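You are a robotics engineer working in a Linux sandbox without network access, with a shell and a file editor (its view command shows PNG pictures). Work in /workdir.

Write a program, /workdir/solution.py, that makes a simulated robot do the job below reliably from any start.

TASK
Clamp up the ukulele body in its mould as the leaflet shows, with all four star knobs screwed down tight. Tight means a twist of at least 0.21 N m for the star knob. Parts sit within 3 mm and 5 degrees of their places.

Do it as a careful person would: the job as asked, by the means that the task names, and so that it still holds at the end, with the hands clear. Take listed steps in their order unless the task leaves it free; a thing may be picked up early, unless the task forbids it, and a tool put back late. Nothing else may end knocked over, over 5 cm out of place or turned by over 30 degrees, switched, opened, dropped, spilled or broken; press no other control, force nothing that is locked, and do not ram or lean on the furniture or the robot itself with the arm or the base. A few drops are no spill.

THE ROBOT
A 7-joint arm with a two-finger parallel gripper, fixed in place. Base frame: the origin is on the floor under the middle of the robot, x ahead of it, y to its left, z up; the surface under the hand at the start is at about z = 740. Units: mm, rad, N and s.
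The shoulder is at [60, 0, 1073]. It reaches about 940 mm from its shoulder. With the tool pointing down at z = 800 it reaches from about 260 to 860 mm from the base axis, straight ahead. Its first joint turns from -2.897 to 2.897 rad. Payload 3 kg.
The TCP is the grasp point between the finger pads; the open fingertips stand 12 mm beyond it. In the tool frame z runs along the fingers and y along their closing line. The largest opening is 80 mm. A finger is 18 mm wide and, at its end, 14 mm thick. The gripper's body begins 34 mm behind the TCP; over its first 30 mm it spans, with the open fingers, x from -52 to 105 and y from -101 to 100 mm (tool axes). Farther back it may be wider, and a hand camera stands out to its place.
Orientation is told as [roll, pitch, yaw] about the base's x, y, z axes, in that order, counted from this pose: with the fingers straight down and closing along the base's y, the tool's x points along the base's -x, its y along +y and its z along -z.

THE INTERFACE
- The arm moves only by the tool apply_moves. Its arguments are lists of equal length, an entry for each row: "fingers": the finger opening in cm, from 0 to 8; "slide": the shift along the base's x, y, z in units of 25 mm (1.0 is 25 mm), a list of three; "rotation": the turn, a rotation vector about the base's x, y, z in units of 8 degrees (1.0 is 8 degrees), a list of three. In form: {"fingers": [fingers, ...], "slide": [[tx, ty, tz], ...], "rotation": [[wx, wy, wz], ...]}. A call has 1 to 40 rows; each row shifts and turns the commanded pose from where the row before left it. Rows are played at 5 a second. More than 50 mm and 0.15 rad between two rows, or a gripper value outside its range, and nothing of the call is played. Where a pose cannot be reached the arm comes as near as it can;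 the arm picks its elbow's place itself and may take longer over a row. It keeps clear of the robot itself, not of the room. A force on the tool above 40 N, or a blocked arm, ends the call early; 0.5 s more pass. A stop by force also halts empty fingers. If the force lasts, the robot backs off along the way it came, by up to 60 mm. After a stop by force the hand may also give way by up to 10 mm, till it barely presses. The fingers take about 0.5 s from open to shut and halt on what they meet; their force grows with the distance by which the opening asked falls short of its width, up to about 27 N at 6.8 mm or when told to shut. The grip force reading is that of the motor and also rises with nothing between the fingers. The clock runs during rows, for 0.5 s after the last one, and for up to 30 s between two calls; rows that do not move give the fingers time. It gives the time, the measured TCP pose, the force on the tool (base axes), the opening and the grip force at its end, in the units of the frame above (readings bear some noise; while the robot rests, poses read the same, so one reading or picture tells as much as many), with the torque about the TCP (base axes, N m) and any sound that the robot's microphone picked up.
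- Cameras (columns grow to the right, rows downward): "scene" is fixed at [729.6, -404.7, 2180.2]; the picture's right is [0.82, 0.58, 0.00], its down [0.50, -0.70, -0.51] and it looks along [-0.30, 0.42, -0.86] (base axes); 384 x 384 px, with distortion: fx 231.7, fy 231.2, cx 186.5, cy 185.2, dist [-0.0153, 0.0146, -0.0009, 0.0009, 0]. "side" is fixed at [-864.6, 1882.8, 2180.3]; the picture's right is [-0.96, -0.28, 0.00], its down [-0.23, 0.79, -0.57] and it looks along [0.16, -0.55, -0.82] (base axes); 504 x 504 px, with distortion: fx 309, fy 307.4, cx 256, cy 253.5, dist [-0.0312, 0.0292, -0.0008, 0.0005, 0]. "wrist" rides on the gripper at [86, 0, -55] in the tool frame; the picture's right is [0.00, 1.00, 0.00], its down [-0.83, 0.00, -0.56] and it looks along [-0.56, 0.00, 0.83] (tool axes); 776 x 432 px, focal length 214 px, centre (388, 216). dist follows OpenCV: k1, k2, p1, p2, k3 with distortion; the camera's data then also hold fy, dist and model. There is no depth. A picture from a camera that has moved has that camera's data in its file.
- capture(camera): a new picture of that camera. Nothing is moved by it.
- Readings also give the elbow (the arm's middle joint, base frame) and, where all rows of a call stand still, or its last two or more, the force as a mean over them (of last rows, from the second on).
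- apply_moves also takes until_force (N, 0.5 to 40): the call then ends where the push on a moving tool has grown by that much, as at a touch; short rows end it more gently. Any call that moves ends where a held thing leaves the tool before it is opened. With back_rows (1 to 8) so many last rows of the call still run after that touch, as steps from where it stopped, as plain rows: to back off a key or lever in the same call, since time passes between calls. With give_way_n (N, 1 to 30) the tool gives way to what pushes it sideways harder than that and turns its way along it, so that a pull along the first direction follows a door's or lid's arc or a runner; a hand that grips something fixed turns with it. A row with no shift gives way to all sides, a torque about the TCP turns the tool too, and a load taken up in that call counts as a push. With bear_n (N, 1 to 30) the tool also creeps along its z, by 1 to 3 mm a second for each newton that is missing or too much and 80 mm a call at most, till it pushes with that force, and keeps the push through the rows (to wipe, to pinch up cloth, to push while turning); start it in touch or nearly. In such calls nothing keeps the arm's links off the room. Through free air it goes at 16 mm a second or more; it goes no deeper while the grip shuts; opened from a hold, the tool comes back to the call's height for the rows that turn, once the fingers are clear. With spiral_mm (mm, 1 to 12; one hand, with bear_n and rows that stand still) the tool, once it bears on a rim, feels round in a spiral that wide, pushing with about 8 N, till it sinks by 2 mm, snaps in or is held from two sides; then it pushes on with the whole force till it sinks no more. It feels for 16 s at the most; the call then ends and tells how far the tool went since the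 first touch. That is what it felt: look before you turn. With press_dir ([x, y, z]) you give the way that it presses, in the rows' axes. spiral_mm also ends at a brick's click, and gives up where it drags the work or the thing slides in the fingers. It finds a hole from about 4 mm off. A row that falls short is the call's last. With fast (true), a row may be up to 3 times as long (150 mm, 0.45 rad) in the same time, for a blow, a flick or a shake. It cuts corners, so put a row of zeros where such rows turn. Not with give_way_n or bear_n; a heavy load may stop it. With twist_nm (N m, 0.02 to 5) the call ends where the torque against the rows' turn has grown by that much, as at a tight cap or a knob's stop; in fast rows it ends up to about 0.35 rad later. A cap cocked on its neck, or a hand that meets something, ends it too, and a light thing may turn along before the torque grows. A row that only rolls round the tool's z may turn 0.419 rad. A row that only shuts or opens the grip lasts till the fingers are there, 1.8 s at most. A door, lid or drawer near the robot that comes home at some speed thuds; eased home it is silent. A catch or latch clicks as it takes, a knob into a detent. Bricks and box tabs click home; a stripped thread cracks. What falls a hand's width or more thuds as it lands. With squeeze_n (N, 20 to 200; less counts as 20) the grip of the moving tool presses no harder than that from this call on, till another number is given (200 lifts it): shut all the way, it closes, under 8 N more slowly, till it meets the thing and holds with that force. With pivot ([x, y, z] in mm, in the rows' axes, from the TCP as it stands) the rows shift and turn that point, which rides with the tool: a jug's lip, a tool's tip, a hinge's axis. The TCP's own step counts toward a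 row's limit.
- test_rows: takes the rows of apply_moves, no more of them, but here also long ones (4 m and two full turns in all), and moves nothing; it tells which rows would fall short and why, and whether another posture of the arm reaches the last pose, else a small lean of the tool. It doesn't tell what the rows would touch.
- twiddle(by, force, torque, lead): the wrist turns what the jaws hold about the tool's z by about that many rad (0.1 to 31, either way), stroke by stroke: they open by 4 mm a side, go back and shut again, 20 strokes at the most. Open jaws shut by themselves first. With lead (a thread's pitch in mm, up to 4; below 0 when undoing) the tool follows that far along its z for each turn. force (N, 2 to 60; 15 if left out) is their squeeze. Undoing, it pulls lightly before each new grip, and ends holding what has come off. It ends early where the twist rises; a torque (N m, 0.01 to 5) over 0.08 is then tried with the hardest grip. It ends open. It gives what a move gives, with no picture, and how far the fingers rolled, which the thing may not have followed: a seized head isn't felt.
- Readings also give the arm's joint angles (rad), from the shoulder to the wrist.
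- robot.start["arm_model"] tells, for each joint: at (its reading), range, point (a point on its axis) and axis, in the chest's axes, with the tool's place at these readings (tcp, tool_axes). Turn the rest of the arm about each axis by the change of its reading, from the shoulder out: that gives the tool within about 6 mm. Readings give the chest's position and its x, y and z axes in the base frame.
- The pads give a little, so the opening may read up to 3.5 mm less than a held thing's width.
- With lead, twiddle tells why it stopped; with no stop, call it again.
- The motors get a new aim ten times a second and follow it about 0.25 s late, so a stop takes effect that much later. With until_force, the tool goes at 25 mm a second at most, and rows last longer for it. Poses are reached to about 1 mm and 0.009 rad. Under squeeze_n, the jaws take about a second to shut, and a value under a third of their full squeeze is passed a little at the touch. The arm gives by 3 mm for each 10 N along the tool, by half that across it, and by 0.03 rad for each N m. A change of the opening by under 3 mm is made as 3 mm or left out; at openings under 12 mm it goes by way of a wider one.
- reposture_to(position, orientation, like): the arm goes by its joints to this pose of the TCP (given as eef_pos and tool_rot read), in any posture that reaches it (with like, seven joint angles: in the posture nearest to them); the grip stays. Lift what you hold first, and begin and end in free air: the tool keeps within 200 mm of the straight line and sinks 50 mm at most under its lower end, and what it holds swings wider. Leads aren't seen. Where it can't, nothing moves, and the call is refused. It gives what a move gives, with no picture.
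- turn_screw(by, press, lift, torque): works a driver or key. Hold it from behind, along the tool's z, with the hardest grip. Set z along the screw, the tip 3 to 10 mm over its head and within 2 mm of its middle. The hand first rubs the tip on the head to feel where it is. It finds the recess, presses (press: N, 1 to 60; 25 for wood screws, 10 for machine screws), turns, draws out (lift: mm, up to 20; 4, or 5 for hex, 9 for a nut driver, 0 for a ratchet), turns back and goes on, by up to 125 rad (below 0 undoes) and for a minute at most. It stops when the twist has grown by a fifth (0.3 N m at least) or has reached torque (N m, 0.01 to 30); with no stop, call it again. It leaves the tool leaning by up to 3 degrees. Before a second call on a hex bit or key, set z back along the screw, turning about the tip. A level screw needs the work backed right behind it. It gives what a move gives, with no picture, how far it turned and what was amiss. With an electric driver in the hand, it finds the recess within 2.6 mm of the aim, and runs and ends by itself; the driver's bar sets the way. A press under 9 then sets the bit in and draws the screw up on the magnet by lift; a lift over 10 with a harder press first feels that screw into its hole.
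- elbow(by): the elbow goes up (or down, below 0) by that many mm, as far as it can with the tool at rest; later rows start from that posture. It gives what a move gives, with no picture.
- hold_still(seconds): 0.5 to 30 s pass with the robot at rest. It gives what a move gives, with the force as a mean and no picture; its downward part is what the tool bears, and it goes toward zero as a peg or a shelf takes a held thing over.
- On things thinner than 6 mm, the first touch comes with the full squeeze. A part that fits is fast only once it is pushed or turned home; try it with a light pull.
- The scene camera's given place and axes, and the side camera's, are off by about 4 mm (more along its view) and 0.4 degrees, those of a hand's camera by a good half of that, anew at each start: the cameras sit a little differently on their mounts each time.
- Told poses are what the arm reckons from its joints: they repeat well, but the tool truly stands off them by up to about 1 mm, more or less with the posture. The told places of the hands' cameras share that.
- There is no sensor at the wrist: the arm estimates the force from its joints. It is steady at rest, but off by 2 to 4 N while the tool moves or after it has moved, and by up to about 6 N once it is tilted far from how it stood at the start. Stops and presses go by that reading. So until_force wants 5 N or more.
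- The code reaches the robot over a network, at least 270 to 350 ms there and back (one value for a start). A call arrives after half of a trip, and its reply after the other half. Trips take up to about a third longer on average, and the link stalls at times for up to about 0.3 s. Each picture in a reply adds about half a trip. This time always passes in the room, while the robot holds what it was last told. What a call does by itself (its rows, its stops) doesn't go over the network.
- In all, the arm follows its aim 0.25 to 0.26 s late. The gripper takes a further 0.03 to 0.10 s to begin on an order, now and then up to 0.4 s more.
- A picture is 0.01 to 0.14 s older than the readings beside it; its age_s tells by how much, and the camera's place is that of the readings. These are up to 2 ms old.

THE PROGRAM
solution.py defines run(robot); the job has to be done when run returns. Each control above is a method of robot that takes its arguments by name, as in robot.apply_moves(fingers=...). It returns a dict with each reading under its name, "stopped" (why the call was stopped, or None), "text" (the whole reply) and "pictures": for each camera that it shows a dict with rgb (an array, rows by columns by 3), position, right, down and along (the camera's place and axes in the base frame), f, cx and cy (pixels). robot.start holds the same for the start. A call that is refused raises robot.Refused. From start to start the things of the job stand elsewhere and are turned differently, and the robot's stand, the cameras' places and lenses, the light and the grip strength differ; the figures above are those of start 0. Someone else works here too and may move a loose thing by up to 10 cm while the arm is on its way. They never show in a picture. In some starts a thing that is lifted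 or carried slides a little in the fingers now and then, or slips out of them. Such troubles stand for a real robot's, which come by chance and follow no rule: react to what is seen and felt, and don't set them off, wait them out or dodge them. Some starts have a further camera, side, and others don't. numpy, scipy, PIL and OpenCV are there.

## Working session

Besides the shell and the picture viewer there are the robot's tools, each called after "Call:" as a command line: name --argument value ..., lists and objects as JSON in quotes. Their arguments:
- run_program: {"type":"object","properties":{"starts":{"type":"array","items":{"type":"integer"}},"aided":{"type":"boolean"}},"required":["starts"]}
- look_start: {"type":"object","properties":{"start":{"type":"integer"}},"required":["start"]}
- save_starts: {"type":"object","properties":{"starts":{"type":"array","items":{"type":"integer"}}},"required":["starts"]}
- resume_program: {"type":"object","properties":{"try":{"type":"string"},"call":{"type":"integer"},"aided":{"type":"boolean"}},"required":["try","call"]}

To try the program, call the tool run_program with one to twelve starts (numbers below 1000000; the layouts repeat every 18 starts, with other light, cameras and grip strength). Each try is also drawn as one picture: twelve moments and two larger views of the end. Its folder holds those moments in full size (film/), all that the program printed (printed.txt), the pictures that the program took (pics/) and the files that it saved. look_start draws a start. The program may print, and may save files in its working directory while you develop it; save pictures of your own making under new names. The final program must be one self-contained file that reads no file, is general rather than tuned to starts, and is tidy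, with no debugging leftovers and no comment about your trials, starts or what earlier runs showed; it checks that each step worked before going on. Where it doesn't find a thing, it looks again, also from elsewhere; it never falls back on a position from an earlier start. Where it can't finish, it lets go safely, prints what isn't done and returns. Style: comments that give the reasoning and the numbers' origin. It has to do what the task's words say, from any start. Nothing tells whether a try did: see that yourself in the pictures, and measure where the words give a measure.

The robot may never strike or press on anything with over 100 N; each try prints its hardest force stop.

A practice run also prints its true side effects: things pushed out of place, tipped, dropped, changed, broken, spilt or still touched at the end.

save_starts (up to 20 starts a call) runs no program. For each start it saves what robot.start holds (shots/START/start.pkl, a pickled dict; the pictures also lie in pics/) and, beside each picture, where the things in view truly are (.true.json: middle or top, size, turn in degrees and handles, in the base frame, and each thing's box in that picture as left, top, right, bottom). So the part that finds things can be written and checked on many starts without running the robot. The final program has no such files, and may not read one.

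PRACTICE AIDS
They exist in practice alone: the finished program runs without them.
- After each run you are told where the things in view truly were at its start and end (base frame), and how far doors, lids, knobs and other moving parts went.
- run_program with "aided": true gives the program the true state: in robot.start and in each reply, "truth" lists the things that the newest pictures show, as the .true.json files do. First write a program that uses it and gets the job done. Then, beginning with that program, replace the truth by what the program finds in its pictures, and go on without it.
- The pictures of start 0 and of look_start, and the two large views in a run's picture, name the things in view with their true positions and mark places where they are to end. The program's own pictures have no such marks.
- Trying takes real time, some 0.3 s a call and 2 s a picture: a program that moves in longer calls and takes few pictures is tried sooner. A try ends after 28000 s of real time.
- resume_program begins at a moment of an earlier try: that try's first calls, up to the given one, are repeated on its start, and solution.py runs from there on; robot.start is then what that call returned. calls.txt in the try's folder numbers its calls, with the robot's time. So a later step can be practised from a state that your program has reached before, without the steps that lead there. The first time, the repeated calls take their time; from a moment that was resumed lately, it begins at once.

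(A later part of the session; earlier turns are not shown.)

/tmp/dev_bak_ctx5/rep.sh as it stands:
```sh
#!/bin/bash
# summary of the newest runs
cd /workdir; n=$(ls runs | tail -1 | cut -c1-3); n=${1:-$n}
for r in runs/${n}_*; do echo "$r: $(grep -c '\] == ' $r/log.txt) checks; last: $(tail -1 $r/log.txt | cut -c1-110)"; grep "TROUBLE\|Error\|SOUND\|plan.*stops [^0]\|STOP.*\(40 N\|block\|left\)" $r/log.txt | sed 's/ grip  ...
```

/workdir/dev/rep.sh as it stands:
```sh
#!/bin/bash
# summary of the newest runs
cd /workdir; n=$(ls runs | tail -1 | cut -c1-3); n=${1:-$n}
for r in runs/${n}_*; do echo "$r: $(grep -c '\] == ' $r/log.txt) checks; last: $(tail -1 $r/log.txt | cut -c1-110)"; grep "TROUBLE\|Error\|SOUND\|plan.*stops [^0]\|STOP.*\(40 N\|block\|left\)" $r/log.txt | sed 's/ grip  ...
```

View /workdir/runs/027_start18/film.png

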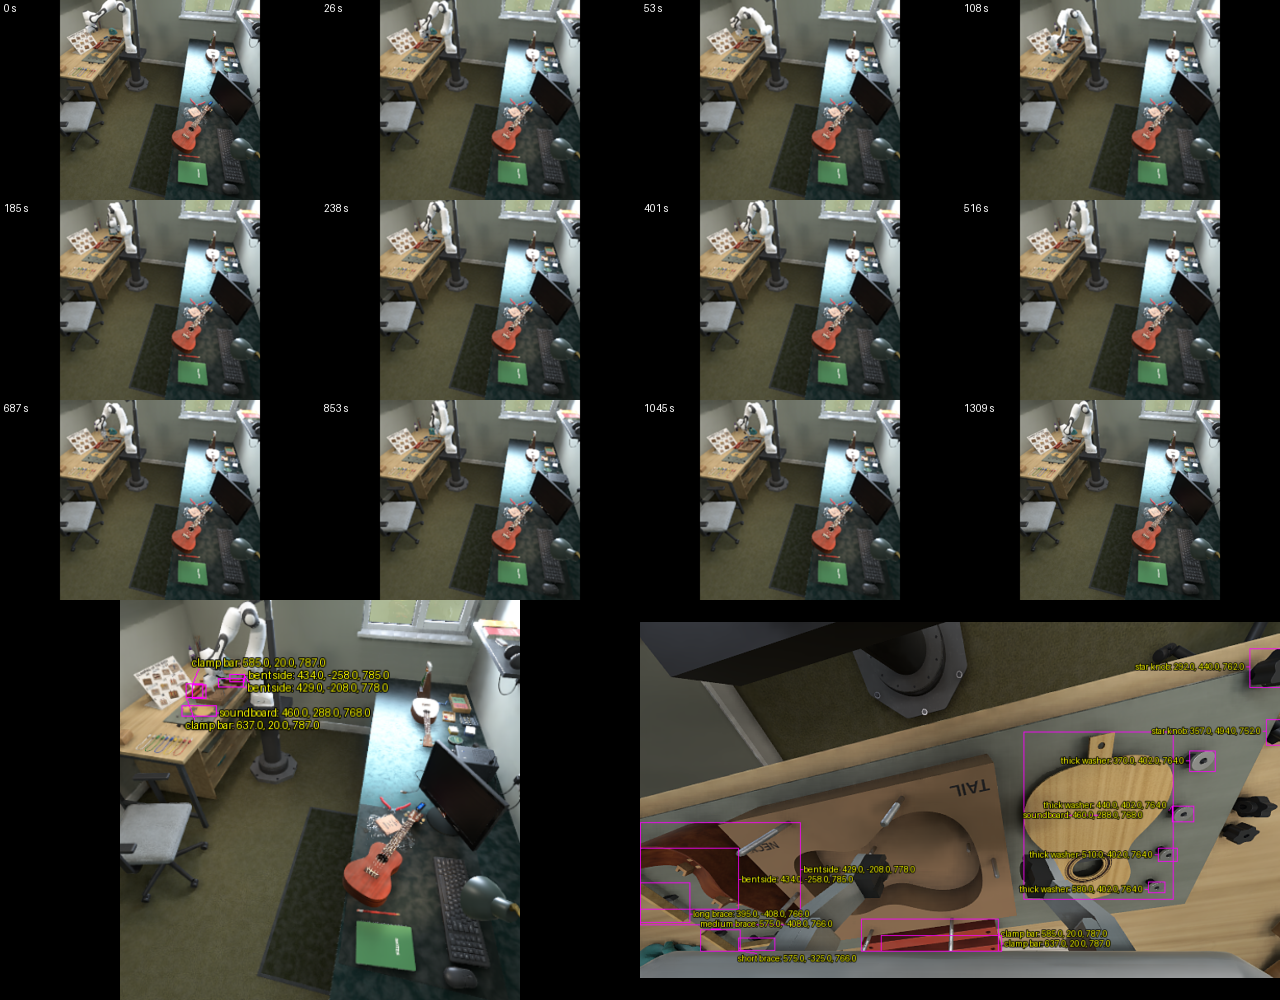

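```bash
cd /workdir; cat dev/v1.py dev/v2.py dev/lib.py; cat dev/d_vision.py
```

```text
# usage: v1.py run idx[,idx..] [scale] [parts]  -> v/a.png ; whole pictures with the believed parts drawn
exec(open('/workdir/dev/lib.py').read())
V,M=close(f'/workdir/runs/{sys.argv[1]}/close.pkl'); K=kit(); s=float(sys.argv[3]) if len(sys.argv)>3 else 1
which=list(map(int,sys.argv[4].split(','))) if len(sys.argv)>4 else []
ims=[]
for i in map(int,sys.argv[2].split(',')):
    v=V[i-1]; B=[(K[k].shape,T if H is None else v.tool@H) for k,(T,H) in enumerate(v.parts) if k in which and T is not None]
    c=v.eye+100*v.rays(np.array([388,200.]))
    w,h=(776,400) if s<=1 else (776,480)
    ims.append(show(v,c,w,h,s,B,text=i,gamma=.8,spacing=3))
cv2.imwrite('/workdir/v/a.png',grid(ims,2) if len(ims)>1 else ims[0])
# usage: v2.py run idx,.. scale part  -> crops about the TCP (or about the part when not held), drawn with the state after that picture
exec(open('/workdir/dev/lib.py').read())
V,M=close(f'/workdir/runs/{sys.argv[1]}/close.pkl'); K=kit(); s=float(sys.argv[3]); k=int(sys.argv[4]) if len(sys.argv)>4 else None
ims=[]
for i in map(int,sys.argv[2].split(',')):
    v=V[i-1]; n=V[min(i,len(V)-1)]; B=[]; c=v.tool[:3,3]
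    if k is not None:
        T,H=v.parts[k]; H=n.parts[k][1] if H is not None and n.parts[k][1] is not None else H
        if H is not None: B=[(K[k].shape,v.tool@H)]
        elif T is not None: B=[(K[k].shape,T)]; c=T[:3,3]
    ims.append(show(v,c,480,360,s,B,text=i,gamma=.7,spacing=3))
cv2.imwrite('/workdir/v/a.png',grid(ims,min(3,len(ims))))
import glob,os,pickle,sys,json
_g=globals(); say=print; import numpy as np; DEG=np.array([1,1,1,57.3,57.3,57.3])
for _f in sorted(glob.glob('/workdir/dev/[a-w]_*.py')):
    exec(compile(open(_f).read(),_f,'exec'),_g)
np.set_printoptions(precision=2,suppress=True,linewidth=170)
def tool_of(r): return pose(r['eef_pos'],Rotation.from_euler('xyz',r['tool_rot']).as_matrix()@DOWN)
def load(path):
    L=pickle.load(open(path,'rb')); mount=Mount(L[0]['pic'],tool_of(L[0]['r']))
    V=[View(l['pic'],tool_of(l['r']),l['r']['opening'],mount) for l in L]
    for v,l in zip(V,L): v.truth=l.get('truth')
    return V
def grid(ims,n):
    ims=list(ims)
    while len(ims)%n: ims.append(ims[0]*0)
    return np.vstack([np.hstack(ims[k:k+n]) for k in range(0,len(ims),n)])
def show(v,C,w,h,s,bodies=(),gamma=.7,others=(),past_hand=True,spacing=2.0,pts=None,text=None):
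    c=v.project(np.array(C,float))
    M=np.array([[1/s,0,c[0]-w/2/s],[0,1/s,c[1]-h/2/s]])
    im=cv2.warpAffine(np.ascontiguousarray(v.rgb[:,:,::-1]),M,(w,h),flags=cv2.INTER_CUBIC|cv2.WARP_INVERSE_MAP)
    im=(255*(im/255.)**gamma).astype(np.uint8)
    def dot(p,col):
        q=(p-c)*s+[w/2,h/2]
        if np.all(np.abs(q)<1e4): cv2.circle(im,tuple(int(x) for x in np.round(q*16)),16,col,-1,cv2.LINE_AA,4)
    for k,(b,T) in enumerate(bodies):
        e=Edges(v,b,T,list(others)+[x for j,x in enumerate(bodies) if j!=k],spacing,past_hand)
        for p in e.pixels: dot(p,(0,255,0))
    if pts is not None:
        for p in v.project(pts): dot(p,(255,0,255))
    if text: cv2.putText(im,str(text),(3,14),0,.5,(0,255,255),1,cv2.LINE_AA)
    return im
def survey(i):
    f,M,T=pickle.load(open('/workdir/dev/surveys.pkl','rb'))[i]; V=load('/workdir/'+f); V[0].mount.T=T
    return V,M
def close(path):
    D=pickle.load(open(path,'rb')); m=Mount(D['log'][0]['pic'],np.eye(4)); m.T=D['mount']
    V=[View(l['pic'],l['tool'],l['opening'],m) for l in D['log']]
    for v,l in zip(V,D['log']): v.__dict__.update({k:x for k,x in l.items() if k not in('pic','tool','opening')})
    return V,D['M']
# ----------------------------------------------------------------------------
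# Seeing: shapes are fitted to the edges in the hand camera's pictures
# ----------------------------------------------------------------------------
def lookup(image, pixels):
    """The image's values at any array of pixels; zero outside it."""
    listed = np.reshape(pixels, (-1, 2))
    # remap takes maps of limited size, so the points are folded into rows.
    folded = np.zeros((len(listed) // 1024 + 1, 1024, 2), np.float32)
    folded.reshape(-1, 2)[:len(listed)] = listed
    values = cv2.remap(np.ascontiguousarray(image), folded, None, cv2.INTER_LINEAR)
    return values.reshape((-1,) + image.shape[2:])[:len(listed)].reshape(np.shape(pixels)[:-1] + image.shape[2:])


class Mount:
    """The camera's pose on the tool. It starts as told and is then calibrated."""

    def __init__(self, picture, tool):
        self.T = inv(tool) @ pose(picture["position"], squared(np.c_[picture["right"], picture["down"], picture["along"]]))


class View:
    """A picture of the hand's camera, placed by the tool's reading: the camera's own told place
    is off by a further millimetre or two in the room's frame."""

    def __init__(self, picture, tool, opening, mount):
        self.rgb = np.asarray(picture["rgb"])
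        image = self.rgb.astype(np.float32)
        # Brightness and grain differ between cameras: scale to one mean, smooth lightly.
        self.image = cv2.GaussianBlur(image * (110.0 / image.mean()), (0, 0), 0.6)
        self.f, self.centre = picture["f"], np.array([picture["cx"], picture["cy"]])
        self.tool, self.opening, self.mount = tool, opening, mount

    @property
    def camera(self):
        return self.tool @ self.mount.T

    @property
    def eye(self):
        return self.camera[:3, 3]

    def project(self, points):
        c = carry(inv(self.camera), points)
        return self.centre + self.f * c[..., :2] / np.maximum(c[..., 2:], 1.0)

    def rays(self, pixels):
        xy = (np.asarray(pixels, float) - self.centre) / self.f
        return unit(np.concatenate([xy, np.ones_like(xy[..., :1])], -1)) @ self.camera[:3, :3].T

    def inside(self, pixels, margin=4):
        size = np.array(self.rgb.shape[1::-1])
        return np.all((pixels > margin) & (pixels < size - 1 - margin), -1)

    def hand(self):
        return [(hand_shadow(self.opening), self.tool @ HAND_SHADOW_FRAME)]

    def clear_of(self, bodies):
        """A mask of the pixels that show none of these bodies."""
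        rows, columns = self.rgb.shape[:2]
        pixels = np.stack(np.meshgrid(np.arange(2, columns, 4), np.arange(2, rows, 4)), -1)
        hidden = hidden_by(bodies, self.eye + 1000 * self.rays(pixels.reshape(-1, 2)), self.eye)
        mask = (~hidden).reshape(pixels.shape[:2]).astype(np.uint8)
        return cv2.erode(cv2.resize(mask, (columns, rows), interpolation=cv2.INTER_NEAREST),
                         np.ones((7, 7)), borderValue=0)


class Edges:
    """The visible edge points of a body in a view, with their normals in the picture."""

    def __init__(self, view, prisms, T, others=(), spacing=3.0, in_frame=True):
        eye = carry(inv(T), view.eye)
        parts = [prism.edges(eye, spacing) for prism in prisms]
        rows = np.vstack(parts)
        owner = np.repeat(np.arange(len(parts)), [len(p) for p in parts])
        if in_frame:      # else the picture's border and the hand are left to the caller
            keep = view.inside(view.project(carry(T, rows[:, :3])))
            rows, owner = rows[keep], owner[keep]
        # Sight is tested from just outside the edge, so that its own faces don't hide it.
        probe = rows[:, :3] + 0.15 * rows[:, 6:9] + 0.5 * unit(eye - rows[:, :3])
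        bodies = [(prisms, T)] + list(others) + (view.hand() if in_frame else [])
        keep = ~hidden_by(bodies, carry(T, probe), view.eye)
        rows, owner = rows[keep], owner[keep]
        points = carry(T, rows[:, :3])
        pixels = view.project(points)
        along = view.project(points + rows[:, 3:6] @ T[:3, :3].T) - pixels
        # An edge seen end on has no direction in the picture.
        keep = np.linalg.norm(along, axis=1) > 0.25 * view.f / np.linalg.norm(points - view.eye, axis=1)
        self.view, self.owner, self.rows = view, owner[keep], rows[keep]
        self.local, self.contour = rows[keep, :3], rows[keep, 9] > 0
        self.pixels, self.along = pixels[keep], unit(along[keep])
        normal = self.along[:, ::-1] * [1, -1]
        out = view.project(points[keep] + 0.3 * rows[keep, 6:9] @ T[:3, :3].T) - self.pixels
        self.normal = normal * np.where(np.sum(normal * out, 1) < 0, -1, 1)[:, None]

    def search(self, reach):
        """Finds the colour step nearest to each point, within `reach` pixels of it."""
        s = np.arange(-reach - 1, reach + 1.01, 0.5)
        line = self.pixels[:, None] + s[:, None] * self.normal[:, None]
        profile = sum(lookup(self.view.image, line + k * self.along[:, None]) for k in (-1.5, 0, 1.5)) / 3
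        step = np.linalg.norm(profile[:, 2:] - profile[:, :-2], axis=2)
        left, mid, right = step[:, :-2], step[:, 1:-1], step[:, 2:]
        s = s[2:-2]
        # Beyond some 25 grey levels a stronger step is no likelier to be the right one.
        score = np.tanh(mid / 25) * np.exp(-0.5 * (s / (0.7 * reach)) ** 2) * (mid >= left) * (mid > right)
        k = score.argmax(1)
        i = np.arange(len(k))
        bend = np.minimum(left[i, k] - 2 * mid[i, k] + right[i, k], -1e-6)
        self.offset = s[k] + np.clip(0.25 * (left[i, k] - right[i, k]) / bend, -0.5, 0.5)
        self.strength = np.clip((mid[i, k] - 3) / 12, 0, 1) * (score[i, k] > 0)
        self.found = self.pixels + self.offset[:, None] * self.normal
        return self

    def misfit(self, T):
        """Pixels from each point, with the body at T, to its step; and how that changes
        per mm that the point moves in the room."""
        camera = self.view.camera
        points = carry(T, self.local)
        c = carry(inv(camera), points)
        xy = c[:, :2] / c[:, 2:]
        error = np.sum((self.found - self.view.centre - self.view.f * xy) * self.normal, 1)
        slope = np.c_[self.normal, -np.sum(self.normal * xy, 1)] * self.view.f / c[:, 2:]
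        return error, slope @ camera[:3, :3].T, points

    def weights(self, error, reach):
        return self.strength * np.clip(1 - (error / (0.6 + 0.8 * reach)) ** 2, 0, 1) ** 2

    def agreeing(self):
        return (np.abs(self.offset) < 1.0) & (self.strength > 0.15)


def fit(views, prisms, T, spread, others=(), reaches=(5, 3, 2, 1.5), spacing=2.5, axes=np.eye(3)):
    """Moves a body from T till its edges lie on the pictures' colour steps. `spread` is how far
    it may stray: three shifts along the columns of `axes` and three turns about its middle.
    Returns the pose and the share of its visible edges that the pictures bear out."""
    middle = pose(prisms[0].middle)
    first, basis = T @ middle, np.kron(np.eye(2), axes)
    stiffness = basis @ np.diag(1 / np.maximum(spread, 1e-5) ** 2) @ basis.T
    for reach in reaches:
        seen = [Edges(view, prisms, T, others, spacing).search(reach) for view in views]
        for _ in range(2):
            centred = T @ middle
            H, g = stiffness.copy(), stiffness @ gap(centred, first)
            for edges in seen:
                error, slope, points = edges.misfit(T)
                J = np.c_[slope, np.cross(points - centred[:3, 3], slope)]
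                weight = edges.weights(error, reach)
                H += J.T @ (J * weight[:, None])
                g += J.T @ (weight * error)
            T = nudged(centred, np.linalg.solve(H, g)) @ inv(middle)
    return T, borne_out(views, prisms, T, others, spacing)


def borne_out(views, prisms, T, others=(), spacing=2.5):
    agreeing, total = 0, 5      # a handful of points proves nothing
    for view in views:
        edges = Edges(view, prisms, T, others, spacing).search(2)
        weight = np.where(edges.contour, 1.0, 0.5)
        agreeing, total = agreeing + weight @ edges.agreeing(), total + weight.sum()
    return agreeing / total


def calibrate(views, prisms, T, reaches=(10, 7, 5, 3, 2, 1.5, 1.5)):
    """Fits the camera's mount together with the place of a level body of known height. The views
    must be turned against each other, or a shift of the one can't be told from one of the other."""
    mount, T = views[0].mount, flat(T[0, 3], T[1, 3], 0, yaw_of(T))
    damping = 1 / np.r_[30, 30, 1e-5, 1e-5, 1e-5, 0.1, [5] * 3, [0.01] * 3] ** 2
    for reach in reaches:
        H, g = np.diag(damping), 0
        for view in views:
            edges = Edges(view, prisms, T, spacing=4.0).search(reach)
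            error, slope, points = edges.misfit(T)
            R = view.camera[:3, :3]
            J = np.c_[slope, np.cross(points - T[:3, 3], slope), -slope @ R, -np.cross(points - view.eye, slope) @ R]
            weight = edges.weights(error, reach)
            H += J.T @ (J * weight[:, None])
            g += J.T @ (weight * error)
        step = np.linalg.solve(H, g)
        T, mount.T = nudged(T, step[:6]), mount.T @ pose(step[6:9], rot(step[9:]))
    return T


class Grain:
    """How clearly and in which direction edges run in a view, with the angle doubled so that dark
    to light counts like light to dark. Known bodies are rubbed out: the `standing` ones as a whole,
    and only the edges of the `floor`, on which other things may lie."""

    def __init__(self, view, standing=(), floor=()):
        gx, gy = (cv2.Sobel(view.image, -1, *d) / 4 for d in ((1, 0), (0, 1)))
        field = np.dstack([np.sum(gx * gx - gy * gy, 2), np.sum(2 * gx * gy, 2)])
        field /= np.linalg.norm(field, axis=2, keepdims=True) + 14 ** 2      # half strength at 14 grey levels
        unexplained = view.clear_of(view.hand() + list(standing))
        for k, (prisms, T) in enumerate(floor):
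            for pixel in Edges(view, prisms, T, floor[:k] + floor[k + 1:], 1.5).pixels:
                cv2.circle(unexplained, tuple(np.round(pixel).astype(int).tolist()), 2, 0, -1)
        self.view, self.shown = view, unexplained.astype(np.float32)
        self.field, self.blurs = field * unexplained[..., None], {}

    def blurred(self, sigma):
        sigma = 1.4 ** round(np.log(max(sigma, 0.7)) / np.log(1.4))
        if sigma not in self.blurs:
            field = cv2.GaussianBlur(self.field, (0, 0), sigma) * float(np.hypot(1, sigma / 1.5))
            field /= np.maximum(np.linalg.norm(field, axis=2, keepdims=True), 1)
            self.blurs[sigma] = np.dstack([field, self.shown])
        return self.blurs[sigma]

    def corners(self, points, size):
        """How much the edges within `size` mm of each point run in more than one direction, as those of a
        thing do and those of wood grain or a shadow's border don't; and how much of that patch is in sight."""
        sigma = size * self.view.f / np.median(np.linalg.norm(points - self.view.eye, axis=1))
        strength, field, shown = (lookup(cv2.GaussianBlur(image, (0, 0), sigma), self.view.project(points))
                                  for image in (np.linalg.norm(self.field, axis=2), self.field, self.shown))
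        return strength - np.linalg.norm(field, axis=1), shown

    def match(self, prisms, T, shifts, cell):
        """For a body at T and each small shift of it: how well its edges follow the grain, summed,
        and how many of them are in sight."""
        view = self.view
        edges = Edges(view, prisms, T, spacing=1.5 * cell, in_frame=False)
        points = (carry(inv(view.camera) @ T, edges.local) + (shifts @ view.camera[:3, :3])[:, None]).astype(np.float32)
        pixels = points[..., :2] * (view.f / np.maximum(points[..., 2:], 1)) + view.centre.astype(np.float32)
        depth = np.linalg.norm(carry(T, prisms[0].middle) - view.eye)
        found = lookup(self.blurred(0.45 * cell * view.f / depth), pixels)
        nx, ny = edges.normal.T
        weight = np.where(edges.contour, 1.0, 0.5)      # inner edges show only in some lights
        return (found[..., 0] @ (weight * (nx * nx - ny * ny)) + found[..., 1] @ (weight * 2 * nx * ny),
                found[..., 2] @ weight, weight.sum())


def sweep(grains, prisms, stances, spots, cell, most):
    """Tries a body in each stance (its pose over a spot) on each spot. Returns the best poses,
    none of them within three cells of a better one of the same slant."""
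    found = []
    if not len(spots):
        return []
    _, tile = np.unique(np.floor((spots - spots.min(0))[:, :2] / (30 * cell)), axis=0, return_inverse=True)
    for k in range(tile.max() + 1):      # within a tile the same edges are in sight
        some = spots[tile.ravel() == k]
        centre = some.mean(0)
        near = [g for g in grains if g.view.inside(g.view.project(some + stances[0][:3, :3] @ prisms[0].middle
                                                                  + stances[0][:3, 3])).any()]
        for stance in stances if near else ():
            sums = [g.match(prisms, shifted(stance, centre), some - centre, cell) for g in near]
            total, shown = (sum(s[i] for s in sums) for i in (0, 1))
            score = total / (shown + 0.8 * max(s[2] for s in sums) + 1)
            for _ in range(2):
                best = score.argmax()
                found.append((score[best], shifted(stance, some[best])))
                score[np.linalg.norm(some - some[best], axis=1) < 6 * cell] = 0
    kept = []
    for score, T in sorted(found, key=lambda f: -f[0]):
        if all(np.linalg.norm(T[:3, 3] - K[:3, 3]) > 3 * cell or T[2, :3] @ K[2, :3] < 0.95 for K in kept):
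            kept.append(T)
            if len(kept) == most:
                break
    return kept
```

```bash
cd /workdir; dev/rep.sh 027 10; grep -v "guesses\|closer\|hop" runs/027_start28/log.txt | tail -75 | cut -c1-170
```

```text
runs/027_start18: 0 checks; last: 
[17 c60 143s]    STOP apply_moves stopped in row 9: the held thing left the tool; the commanded pose is now the measured one [461.9, -178.8,
[17 c60 143s] TROUBLE a part slipped from the fingers 0.0 [  34.87 -198.92  924.7 ] .0, 0.0001, -0.0001], [-0.0001, 1.0, 0.0001], [0.0001, -
runs/027_start28: 19 checks; last: [153 c946 1396s]   knob [  0.93   0.17   0.01   0.29  -0.7  -37.43] 0.87
[28 c110 221s] plan tail block stops 2 cost 9.26 tilt [13.97 18.  ]
[31 c126 243s] plan tail block stops 1 cost 5.9 tilt [36. 54.]
[41 c172 307s] plan waist spreader stops 3 cost 14.52 tilt [0. 0.]
[44 c190 327s] plan waist spreader stops 2 cost 10.65 tilt [45. 45.]
[47 c206 345s] plan waist spreader stops 1 cost 5.69 tilt [54. 36.]
[110 c595 785s]    STOP apply_moves stopped in row 7: the held thing left the tool; the commanded pose is now the measured one [76.8, 524.3,
[110 c595 785s] TROUBLE a part slipped from the fingers 0.0 [-53.02 296.53 872.8 ] es: [[1.0, -0.0001, 0.0], [0.0001, 1.0, -0.0002], [0.0, 0
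[115 c614 810s] TROUBLE the star knob is gone from the fingers 0.0 [102.95 -74.   873.4 ] , 2.267, 0.056, 0.586, -1.105] | elbow: [175.0, 12
[118 c623 837s] plan star knob stops 1 cost 10.43 tilt [ 0.   36.87]
[127 c708 980s] plan star knob stops 1 cost 8.6 tilt [8.13 8.13]
[125 c666 893s]     stroke None [0.04 0.26 0.2 ] [4.3 2.4 0.8] 25.9 [-0.48  2.25  0.82]
[125 c670 903s]     stroke None [0.03 0.2  0.21] [2.4 0.4 1. ] 25.9 [-0.45  2.25  0.83]
[125 c674 912s]     stroke None [-0.06  0.08  0.06] [ 4.2 -0.5  1.2] 25.9 [-0.46  2.25  0.82]
[125 c678 922s]     stroke None [0.13 0.28 0.17] [ 1.4 -0.6  1.6] 25.9 [-0.46  2.25  0.82]
[125 c682 930s]     stroke None [-0.1   0.31  0.1 ] [2.4 0.6 0.5] 25.9 [-0.46  2.25  0.81]
[126 c687 934s]   knob [  2.4   -0.82   3.53   0.26  -0.29 -59.61] 0.89
[126 c691 942s]     stroke None [0.02 0.15 0.1 ] [ 2.  -0.4  2. ] 25.9 [-0.46  2.25  0.82]
[126 c695 953s]     stroke None [0.17 0.27 0.02] [ 1.5 -2.   2.8] 25.9 [-0.46  2.25  0.81]
[126 c699 964s]     stroke None [-0.02  0.29  0.03] [ 3.2  0.8 -0.5] 25.9 [-0.46  2.25  0.81]
[126 c703 973s]     stroke None [0.19 0.18 0.2 ] [ 1.5 -2.4  2.1] 25.9 [-0.28  2.26 -0.14]
[127 c708 977s]   knob [  2.44  -0.82   1.58   0.5   -0.52 -59.99] 0.87
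[127 c708 980s] plan star knob stops 1 cost 8.6 grip [ 0.   -2.12  5.87] [-1. -0. -0.] tilt [8.13 8.13]
[128 c711 983s]   refit star knob [-0.12  0.03 -0.22 -2.32 -2.    0.18] 0.89
[128 c714 984s]   gripped 29.9 [ 0.  -0.9 -1.1] [ 0.09  0.27 -0.15 -0.15 -0.06 -0.15]
[129 c718 991s]   held [ 0.52 -0.12 -1.3 ] [ 0.53 -2.44 -1.29] 0.78 29.9
[129 c720 993s]   set down None [-2.3 -1.7  3.8] [-0.22 -0.58  1.25 -0.14  0.03 -0.1 ]
[130 c724 997s]   refit star knob [ 0.67 -0.8   0.84 -0.08  0.25  0.71] 0.82
[130 c724 998s] plan star knob stops 0 cost 4.87 grip [ 0.   0.  12.5] [-1. -0. -0.] tilt [53.13  0.  ]
[131 c727 1000s]   refit star knob [ 0.28  0.26  0.5  -0.05  0.58 -0.42] 0.95
[131 c730 1002s]   gripped 29.5 [ 0.4  1.3 -0.6] [ 0.56  0.43  0.5   0.22  0.32 -0.12]
[132 c734 1007s]   held [ 0.34 -0.08  0.49] [ 0.92 -1.13  1.14] 0.8 29.5
[132 c734 1008s]   mould [ 1.69 -0.31  0.04] [-0.07  0.01 -0.18] 0.94
[133 c738 1013s]   held [ 0.24  0.18 -0.17] [ 0.8  -0.03  1.07] 0.81 29.5
[133 c738 1013s]   enter 0 None [-0.1  0.1 -0.4] heights -3.86 -3.36 [ 0.05 -0.74  8.5  -0.81 -0.49 -1.11]
[133 c739 1016s]    STOP apply_moves stopped in row 3: the force on the tool changed by as much as was asked; the commanded pose now lies on the row's line, as far along 
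[133 c739 1016s]   down stopped in row 3:  [-1.  -1.1 -1.5] [-0.1  -0.3   5.5  -0.43 -0.12 -0.66]
[134 c743 1019s]   refit star knob [ 0.32 -0.51 -0.13  0.02  0.01  0.66] 0.9
[134 c743 1019s]   refit star knob [ 0.18 -0.08 -0.01  1.36  0.66  1.39] 0.91
[134 c743 1019s] == star knob 0.9 0.91 [ 0.32 -0.51 -0.13  0.02  0.01  0.66] [ 0.32 -0.37 -0.21  1.14  0.27  0.72]
[134 c747 1028s]     stroke None [0.08 0.14 0.15] [ 2.9 -2.7  1.5] 25.9 [-0.07  2.94  1.03]
[134 c751 1038s]     stroke None [0.05 0.15 0.14] [ 2.2 -3.2  1.8] 25.9 [0.   2.94 1.01]
[134 c755 1049s]     stroke None [0.04 0.2  0.06] [ 2.3 -3.4  2.1] 25.9 [0.03 2.94 1.  ]
[134 c759 1059s]     stroke None [-0.05  0.22  0.09] [ 3.5 -2.1  2. ] 25.9 [0.05 2.94 1.  ]
[134 c763 1069s]     stroke None [ 0.05  0.21 -0.01] [ 3.2 -3.3  1.7] 25.9 [0.08 2.93 0.99]
[134 c767 1078s]     stroke None [0.   0.07 0.19] [ 1.8 -3.5  3.4] 25.9 [0.08 2.94 0.99]
[135 c772 1083s]   knob [  2.18  -0.63   3.41  -0.13  -0.06 -59.92] 0.87
[135 c776 1093s]     stroke None [0.13 0.09 0.13] [-1.  -0.9  2. ] 25.9 [0.12 2.94 0.98]
[135 c780 1103s]     stroke None [0.26 0.13 0.14] [-1.  -2.   0.9] 25.9 [0.12 2.94 0.98]
[135 c784 1113s]     stroke None [0.09 0.05 0.06] [-1.1 -4.6 -0.2] 25.9 [0.13 2.94 0.98]
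[135 c788 1121s]     stroke None [0.22 0.21 0.08] [-1.1 -4.  -0.1] 25.9 [-0.16  2.94 -1.03]
[136 c793 1126s]   knob [  1.87  -1.1    1.86  -0.18  -0.25 -60.65] 0.83
[136 c797 1140s]     stroke None [0.11 0.26 0.19] [-0.8 -4.2  2.1] 25.9 [-0.76  2.19  0.19]
[137 c802 1145s]   knob [ 1.19  0.39  1.07 -0.05 -0.78 99.35] 0.88
[137 c806 1159s]     stroke None [0.19 0.29 0.15] [-4.1  0.2  2.5] 25.9 [0.2  2.94 1.33]
[138 c811 1164s]   knob [  1.2   -0.66   0.85  -0.24  -0.16 -20.72] 0.84
[138 c815 1182s]     stroke None [ 0.09 -0.03  0.07] [-1.3 -1.4  1.6] 25.9 [0.18 2.87 0.68]
[139 c820 1186s]   knob [  1.06   0.48   1.34   0.42  -0.32 -19.24] 0.75
[139 c824 1200s]     stroke None [ 0.28 -0.08  0.11] [-5.2 -4.7  1.8] 25.9 [-0.85  2.23  0.93]
[140 c829 1205s]   knob [  1.57  -0.21   0.87   0.32  -0.46 -20.31] 0.84
[140 c833 1219s]     stroke None [0.11 0.16 0.03] [-1.1 -0.9  2.6] 25.9 [-0.69  2.19  0.58]
[141 c838 1224s]   knob [  1.44   0.52   0.35  -0.56  -0.52 139.6 ] 0.84
[141 c842 1239s]     stroke None [0.1  0.23 0.09] [-0.3 -1.   3.1] 25.9 [0.24 2.93 0.61]
[142 c847 1243s]   knob [ 2.38  0.21  0.68 -0.   -0.79 19.64] 0.77
[142 c851 1262s]     stroke None [0.17 0.17 0.13] [ 2.9 -3.7  2.7] 25.9 [0.32 2.88 0.98]
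[143 c856 1267s]   knob [ 1.62  0.21  0.71  0.33 -0.3  20.54] 0.84
[143 c860 1281s]     stroke None [0.09 0.06 0.02] [-5.5 -2.8  1.7] 25.9 [-0.71  2.24  0.33]
[144 c865 1287s]   knob [  1.24   0.27   0.12   0.23  -0.69 -39.49] 0.84
[144 c869 1298s]     stroke stopped in row 13: the torque  [0.18 0.   0.03] [-0.1 -1.6 -0.8] 25.9 [-0.51  2.2   0.11]
[145 c874 1302s]   knob [  1.15   0.07  -0.    -0.78  -0.17 171.52] 0.85
[145 c878 1312s]     stroke stopped in row 12: the torque  [ 0.13  0.27 -0.17] [ 0.1 -0.2 -1. ] 25.9 [ 0.15  2.93 -0.16]
[146 c883 1316s]   knob [ 2.26 -0.07  0.47 -0.11 -0.71 64.88] 0.88
[146 c887 1330s]     stroke None [0.14 0.17 0.2 ] [-4.4 -3.7  2.7] 25.9 [0.4  2.87 1.31]
[147 c892 1335s]   knob [ 1.72 -0.32  0.4  -0.1   0.02 61.41] 0.89
[147 c896 1343s]     stroke stopped in row 5: the torque g [ 0.15  0.16 -0.14] [-2.9 -2.1  1.4] 25.9 [-0.14  2.26 -1.7 ]
[148 c901 1347s]   knob [  1.53   0.44   0.3    0.4   -0.63 -28.07] 0.86
[148 c905 1353s]     stroke stopped in row 3: the torque g [0.32 0.1  0.16] [-1.8 -1.1 -0.4] 27.0 [ 0.21  2.88 -2.63]
[149 c910 1357s]   knob [  0.88   0.55   0.51  -0.05  -0.28 113.18] 0.77
[149 c914 1361s]     stroke stopped in row 2: the torque g [0.43 0.33 0.28] [-0.6 -2.6 -0.3] 25.9 [ 0.13  2.22 -2.71]
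[150 c919 1365s]   knob [   0.68    0.53    0.22    0.8     0.34 -128.28] 0.9
[150 c923 1371s]     stroke stopped in row 2: the torque g [0.24 0.07 0.13] [-1.9 -3.1  1.2] 25.9 [ 0.05  2.93 -2.23]
[151 c928 1375s]   knob [  1.58  -0.17   0.53  -0.45  -0.13 123.59] 0.79
[151 c932 1381s]     stroke stopped in row 2: the torque g [ 0.06 -0.01  0.11] [ 0.4 -0.5 -2.3] 25.9 [ 0.13  2.87 -2.69]
[152 c937 1385s]   knob [  0.65   0.5    0.58  -0.06  -0.29 112.56] 0.7
[152 c941 1392s]     stroke stopped in row 4: the torque g [0.12 0.06 0.1 ] [-1.  -0.7 -2.4] 25.9 [-0.07  2.26 -2.52]
[153 c946 1396s]   knob [  0.93   0.17   0.01   0.29  -0.7  -37.43] 0.87
```

```bash
cd /workdir; python3 dev/v1.py 027_start18 17,18,19,20,23,24 1 1; sed -n 1,200p runs/027_start18/calls.txt | sed -n 56,62p | cut -c1-200
```

```text
56 188.2 s apply_moves
57 189.9 s apply_moves
58 191.2 s apply_moves
59 193.3 s apply_moves
60 196.4 s apply_moves
61 200.1 s apply_moves
62 201.5 s hold_still
```

View /workdir/v/a.png

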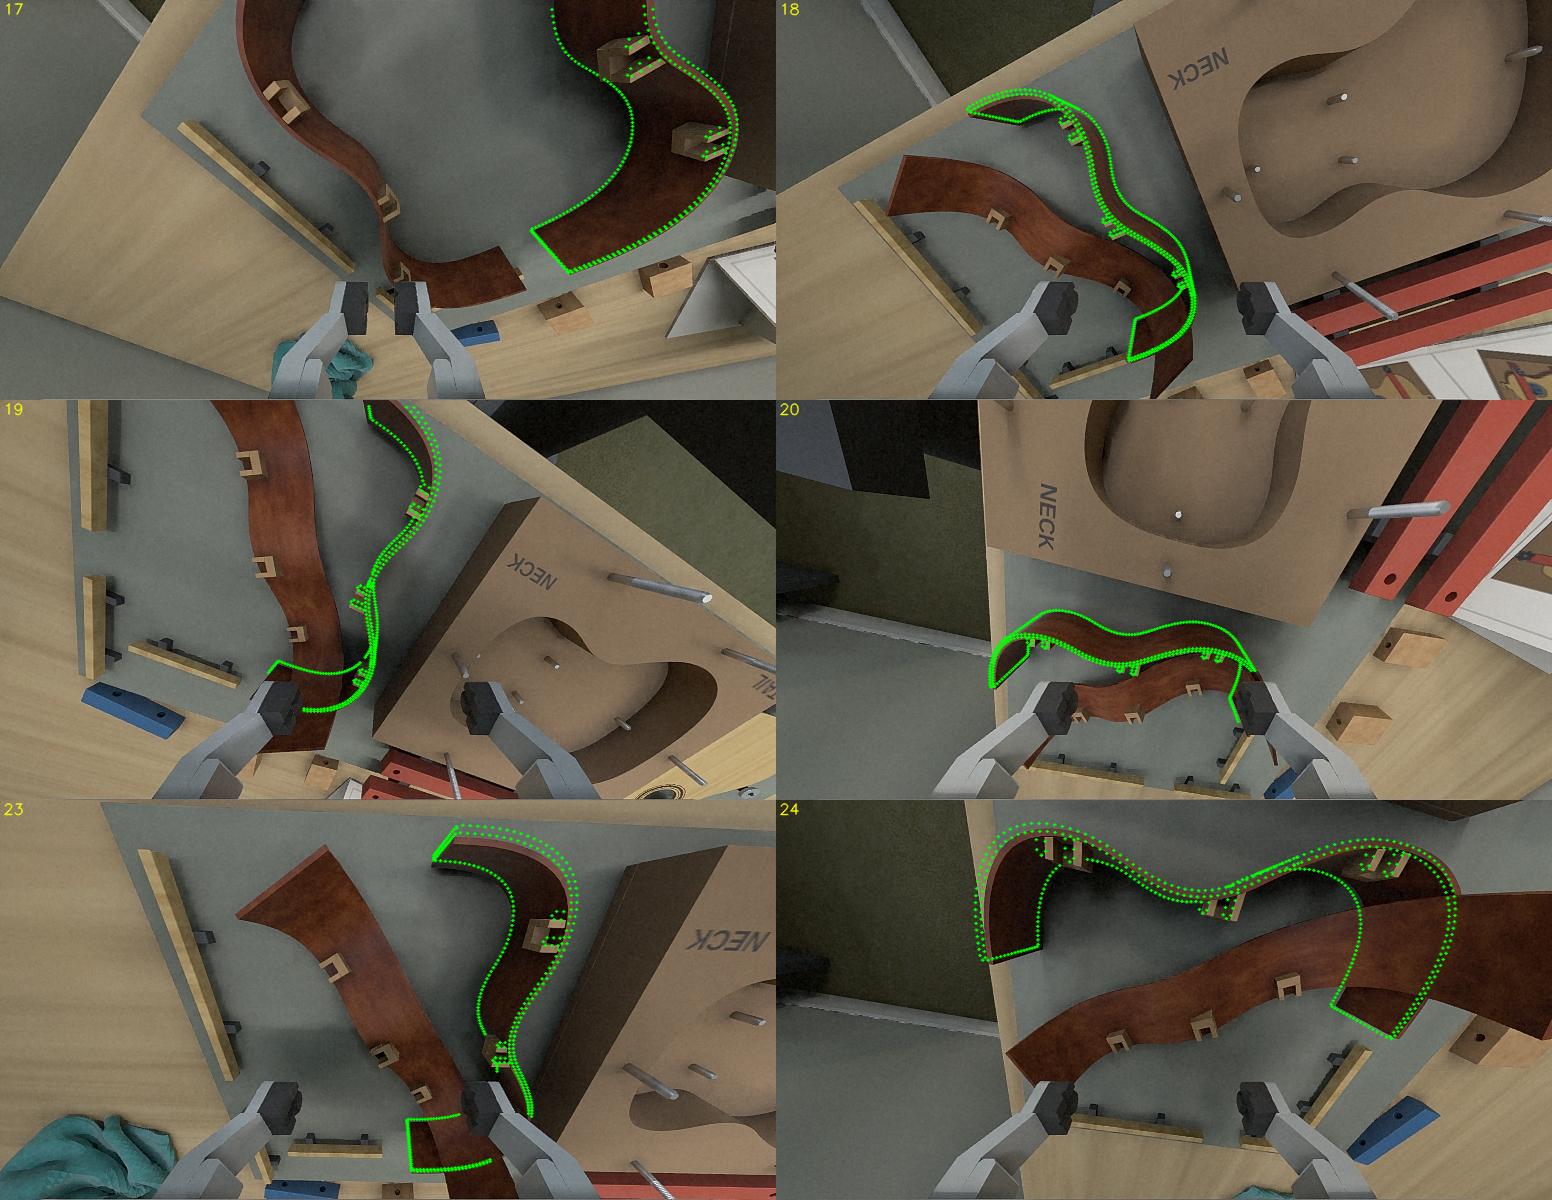

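```bash
cd /workdir; for r in runs/*; do f=$r/log.txt; [ -f $f ] || f=$r/printed.txt; [ -f $f ] || continue; n=$(grep -c "gripped" $f); s=$(grep -n "left the tool\|gone from" $f | grep -v "TROUBLE a part" | cut -d: -f1 | tr '\n' ' '); out=""; for l in $s; do k=$(head -$l $f | grep -c gripped); p=$(head -$l $f | grep "plan " | tail -1 | sed 's/.*plan \([a-z]* [a-z]*\).*/\1/'); out="$out [$k: $p]"; done; echo "$r picks $n $out"; done
```

```text
runs/002_start0 picks 0 
runs/003_start0 picks 0 
runs/004_start0 picks 0 
runs/005_start0 picks 0 
runs/006_start0 picks 0 
runs/008_start0 picks 0 
runs/009_start13 picks 0 
runs/009_start4 picks 0 
runs/009_start7 picks 0 
runs/010_start0 picks 0 
runs/010_start1 picks 0 
runs/010_start10 picks 0 
runs/010_start11 picks 0 
runs/010_start12 picks 0 
runs/010_start14 picks 0 
runs/010_start2 picks 0 
runs/010_start3 picks 0 
runs/010_start5 picks 0 
runs/010_start6 picks 0 
runs/010_start8 picks 0 
runs/010_start9 picks 0 
runs/011_start15 picks 0 
runs/011_start16 picks 0 
runs/011_start17 picks 0 
runs/012_start1 picks 0 
runs/012_start12 picks 0 
runs/012_start8 picks 0 
runs/013_start12 picks 6 
runs/014_start12 picks 0 
runs/014_start5 picks 0 
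runs/015_start12 picks 0 
runs/016_start12 picks 0 
runs/017_start12 picks 1  [1: bent side]
runs/017_start6 picks 2 
runs/018_start15 picks 24 
runs/018_start6 picks 18 
runs/019_start15 picks 1 
runs/020_start15 picks 5 
runs/021_start15 picks 5 
runs/022_start0 picks 9 
runs/022_start6 picks 20 
runs/023_start13 picks 3 
runs/023_start4 picks 6 
runs/024_start11 picks 2 
runs/024_start13 picks 5 
runs/024_start2 picks 17 
runs/024_start4 picks 24  [19: star knob]
runs/025_start0 picks 32 
runs/025_start10 picks 10  [8: waist spreader]
runs/025_start11 picks 24 
runs/025_start8 picks 26 
runs/026_start18 picks 3 
runs/026_start28 picks 3 
runs/027_start18 picks 1  [1: bent side]
runs/027_start28 picks 28  [23: star knob] [24: star knob]
```

```bash
cd /workdir; grep -v "guesses\|closer\|hop" runs/027_start28/log.txt | sed -n '/c580/,/c660/p' | cut -c1-190 | head -50; grep -n "c5[6-9][0-9] \|c6[0-3][0-9] " runs/027_start28/log.txt | cut -c1-220 | head -50
```

```text
267:[107 c561 738s]     stroke None [0.09 0.18 0.05] [0.3 1.2 2. ] 25.9 [0.33 2.88 0.27]
268:[107 c565 746s]     stroke None [0.38 0.12 0.06] [ 0.2 -1.6 -1.1] 25.9 [0.39 2.88 0.26]
269:[108 c570 750s]   knob [   0.47    0.57    2.99    0.24    0.2  -119.12] 0.78
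270:[108 c574 757s]     stroke None [0.11 0.19 0.21] [-1.5 -1.2  1.2] 25.9 [0.43 2.88 0.26]
271:[108 c578 766s]     stroke None [0.2  0.25 0.  ] [-0.6 -3.1 -1.2] 25.9 [0.47 2.88 0.26]
272:[108 c582 773s]     stroke None [0.03 0.33 0.13] [ 1.   0.2 -0.1] 25.9 [ 0.39  2.88 -0.78]
273:[109 c587 776s]   knob [  0.36   0.27   1.81   0.53   0.04 -60.37] 0.78
274:[109 c587 777s] plan star knob stops 0 cost 1.79 grip [0. 0. 8.] [-0. -1. -0.] tilt [0. 0.]
275:[110 c590 779s]   refit star knob [0.26 0.9  1.09 0.05 0.04 0.01] 0.91
276:[110 c593 781s]   gripped 25.9 [-1.5 -0.6 -0.2] [ 0.09 -0.28  1.01 -0.32  0.27  0.07]
277:[110 c595 785s]    STOP apply_moves stopped in row 7: the held thing left the tool; the commanded pose is now the measured one [76.8, 524.3, 872.8] [-0.4, 0.0, -0.4]
278:[110 c595 785s] TROUBLE a part slipped from the fingers 0.0 [-53.02 296.53 872.8 ] es: [[1.0, -0.0001, 0.0], [0.0001, 1.0, -0.0002], [0.0, 0.0002, 1.0]] | stopped in row 7: the held thing left the tool; the commanded
279:[110 c595 785s] hunt star knob 0 [-53.17 296.81 752.7 ]
280:[113 c604 798s] guesses [('star', 0.91), ('star', 0.7), ('star', 0.54), ('star', 0.3), ('star', 0.09), ('star', -0.01), ('star', -0.06), ('star', -0.07)]
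281:[113 c604 798s] found star knob 0.91 at [-75.5 327.9 762.2] up [-0.  0.  1.] x [ 0.82 -0.57 -0.  ]
282:[113 c604 798s] plan star knob stops 0 cost 1.78 grip [0. 0. 8.] [0. 1. 0.] tilt [0. 0.]
283:[114 c607 802s]   refit star knob [ 0.63 -0.39  1.62  0.11  0.14  0.37] 0.91
284:[114 c610 803s]   gripped 25.9 [-0.1 -1.3 -0.5] [-0.18 -0.45 -0.82 -0.1   0.03  0.33]
285:[115 c614 810s] TROUBLE the star knob is gone from the fingers 0.0 [102.95 -74.   873.4 ] , 2.267, 0.056, 0.586, -1.105] | elbow: [175.0, 123.1, 1352.9] | chest position: [-0.1, 0.0, 1072.8] | chest axes: [[1.0, 0.0,
286:[115 c614 810s] hunt star knob 0 [102.75 -74.17 798.2 ]
287:[118 c623 825s] guesses [('star', 0.88), ('star', 0.68), ('star', 0.5), ('star', 0.49), ('star', 0.46), ('star', 0.42), ('star', 0.37), ('star', 0.19)]
288:[118 c623 825s] found star knob 0.88 at [170.1  -9.6 766.1] up [-0.  1.  0.] x [-1.   -0.03 -0.  ]
289:[118 c623 837s] plan star knob stops 1 cost 10.43 grip [ 0.    7.5  -0.88] [-1. -0. -0.] tilt [ 0.   36.87]
290:[119 c626 843s]   refit star knob [-0.25 -0.69  0.25 -0.13 -0.15 -1.17] 0.91
291:[119 c629 845s]   gripped 29.2 [-1.5 -0.4 -0.3] [-0.21 -0.14 -0.31 -0.07 -0.06 -0.28]
292:[120 c633 850s]   held [ 0.5  -1.    0.03] [-6.77  1.26 -0.66] 0.89 29.2
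293:[120 c635 851s]   set down None [-1.3  0.3 -0.6] [ 0.49 -0.17  0.35 -0.03 -0.06 -0.23]
294:[121 c639 854s]   refit star knob [ 0.49 -0.63  0.49  0.85  0.05 -2.63] 0.88
295:[121 c639 854s] plan star knob stops 0 cost 4.34 grip [ 0.   0.  12.5] [-1. -0. -0.] tilt [53.13  0.  ]
```

```bash
cd /workdir; cp -r dev /tmp/dev_bak_ctx6; cat dev/t28.py dev/t19.py dev/sub.py dev/mkstate.py dev/x7.py; ls runs/027_start18 runs/027_start18/pics | head -20
```

```text
# world of a run at a picture
exec(open('/workdir/dev/t27.py').read().split("if __name__")[0])
def world(run,i=-1):
    V,M=close(f'/workdir/runs/{run}/close.pkl'); w=job(V[i],M); w.arm=type('A',(),{})(); w.V=V
    w.arm.chain=Chain(pickle.load(open(f'/workdir/shots/{int(run.split("start")[1])%18}/start.pkl','rb'))); return w
exec(open('/workdir/dev/lib.py').read())
import time
cv2.setNumThreads(1)
class W(Job):
    def __init__(s,i):
        D=pickle.load(open(f'/workdir/v/stock{i}.pkl','rb')); M=D['M']; s.mould=Thing('m',MOULD,M,done=True); s.board=Thing('b',WORKBOARD,M,screen=[box(*BOARD_X,-BOARD_Y,BOARD_Y,BENCH,BOARD-2)],done=True); s.rests=Thing('r',RESTS,M,screen=[]); s.leaflet=Thing('l',LEAFLET,D['leaflet']); s.parts=kit(); s.load=None
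        s.arm=type('A',(),{})(); s.arm.chain=Chain(pickle.load(open(f'/workdir/shots/{i}/start.pkl','rb')))
        for p,T in zip(s.parts,D['parts']): p.T=T
if __name__=='__main__':
  out=[]; say=lambda *a: out.append(a)
  for i in map(int,sys.argv[1:]):
    w=W(i); s=''
    for p in w.parts:
        if p.T is not None:
            t=time.time()
            try:
                m,last=w.plan(p); a=out[-1]
                if not last or m.cost>4.5 or p.name[:4]=="bent": s+=f" {p.name[:6]}:{a[3]} c{m.cost:.1f} t{a[-1].round().astype(int)} {time.time()-t:.0f}s;"
            except Missing: s+=f" {p.name[:6]}:NONE {time.time()-t:.0f}s;"
        p.T=w.mould.T@p.seat
    print(i,s,flush=True)
def sub(f,a,b):
    f='/workdir/dev/'+f; s=open(f).read(); assert s.count(a)==1,(f,s.count(a),a); open(f,'w').write(s.replace(a,b))
# usage: mkstate.py run picture# ndone [call] -> dev/xs.py
exec(open('/workdir/dev/lib.py').read())
import base64,zlib
run=sys.argv[1]; D=pickle.load(open(f'/workdir/runs/{run}/close.pkl','rb')); l=D['log'][int(sys.argv[2])-1]; n=int(sys.argv[3])
st=pickle.load(open(f"/workdir/shots/{int(run.split('start')[1].split('_')[0])%18}/start.pkl",'rb'))
st={k:v for k,v in st.items() if k in('arm_model','chest position','chest axes','pictures')}
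p=dict(st['pictures']['wrist']); p['rgb']=np.full((8,8,3),100,np.uint8); st['pictures']={'wrist':p}
S=dict(start=st,mount=D['mount'],M=D['M'],leaflet=l['leaflet'],parts=l['parts'],done=[k<n for k in range(19)],call=l.get('call') or int(sys.argv[4]))
open('/workdir/dev/xs.py','w').write(f"\nSTATE={base64.b64encode(zlib.compress(pickle.dumps(S))).decode()!r}\n"); print('call',S['call'])
Job.run_down=lambda s,k: None
Job.tighten=lambda s: None
runs/027_start18:
calls.txt
close.pkl
film
film.png
log.txt
pics
printed.txt
solution.py

runs/027_start18/pics:
000_scene.json
000_scene.png
000_side.json
000_side.png
000_wrist.json
000_wrist.png
004_wrist.json
004_wrist.png
008_wrist.json
```

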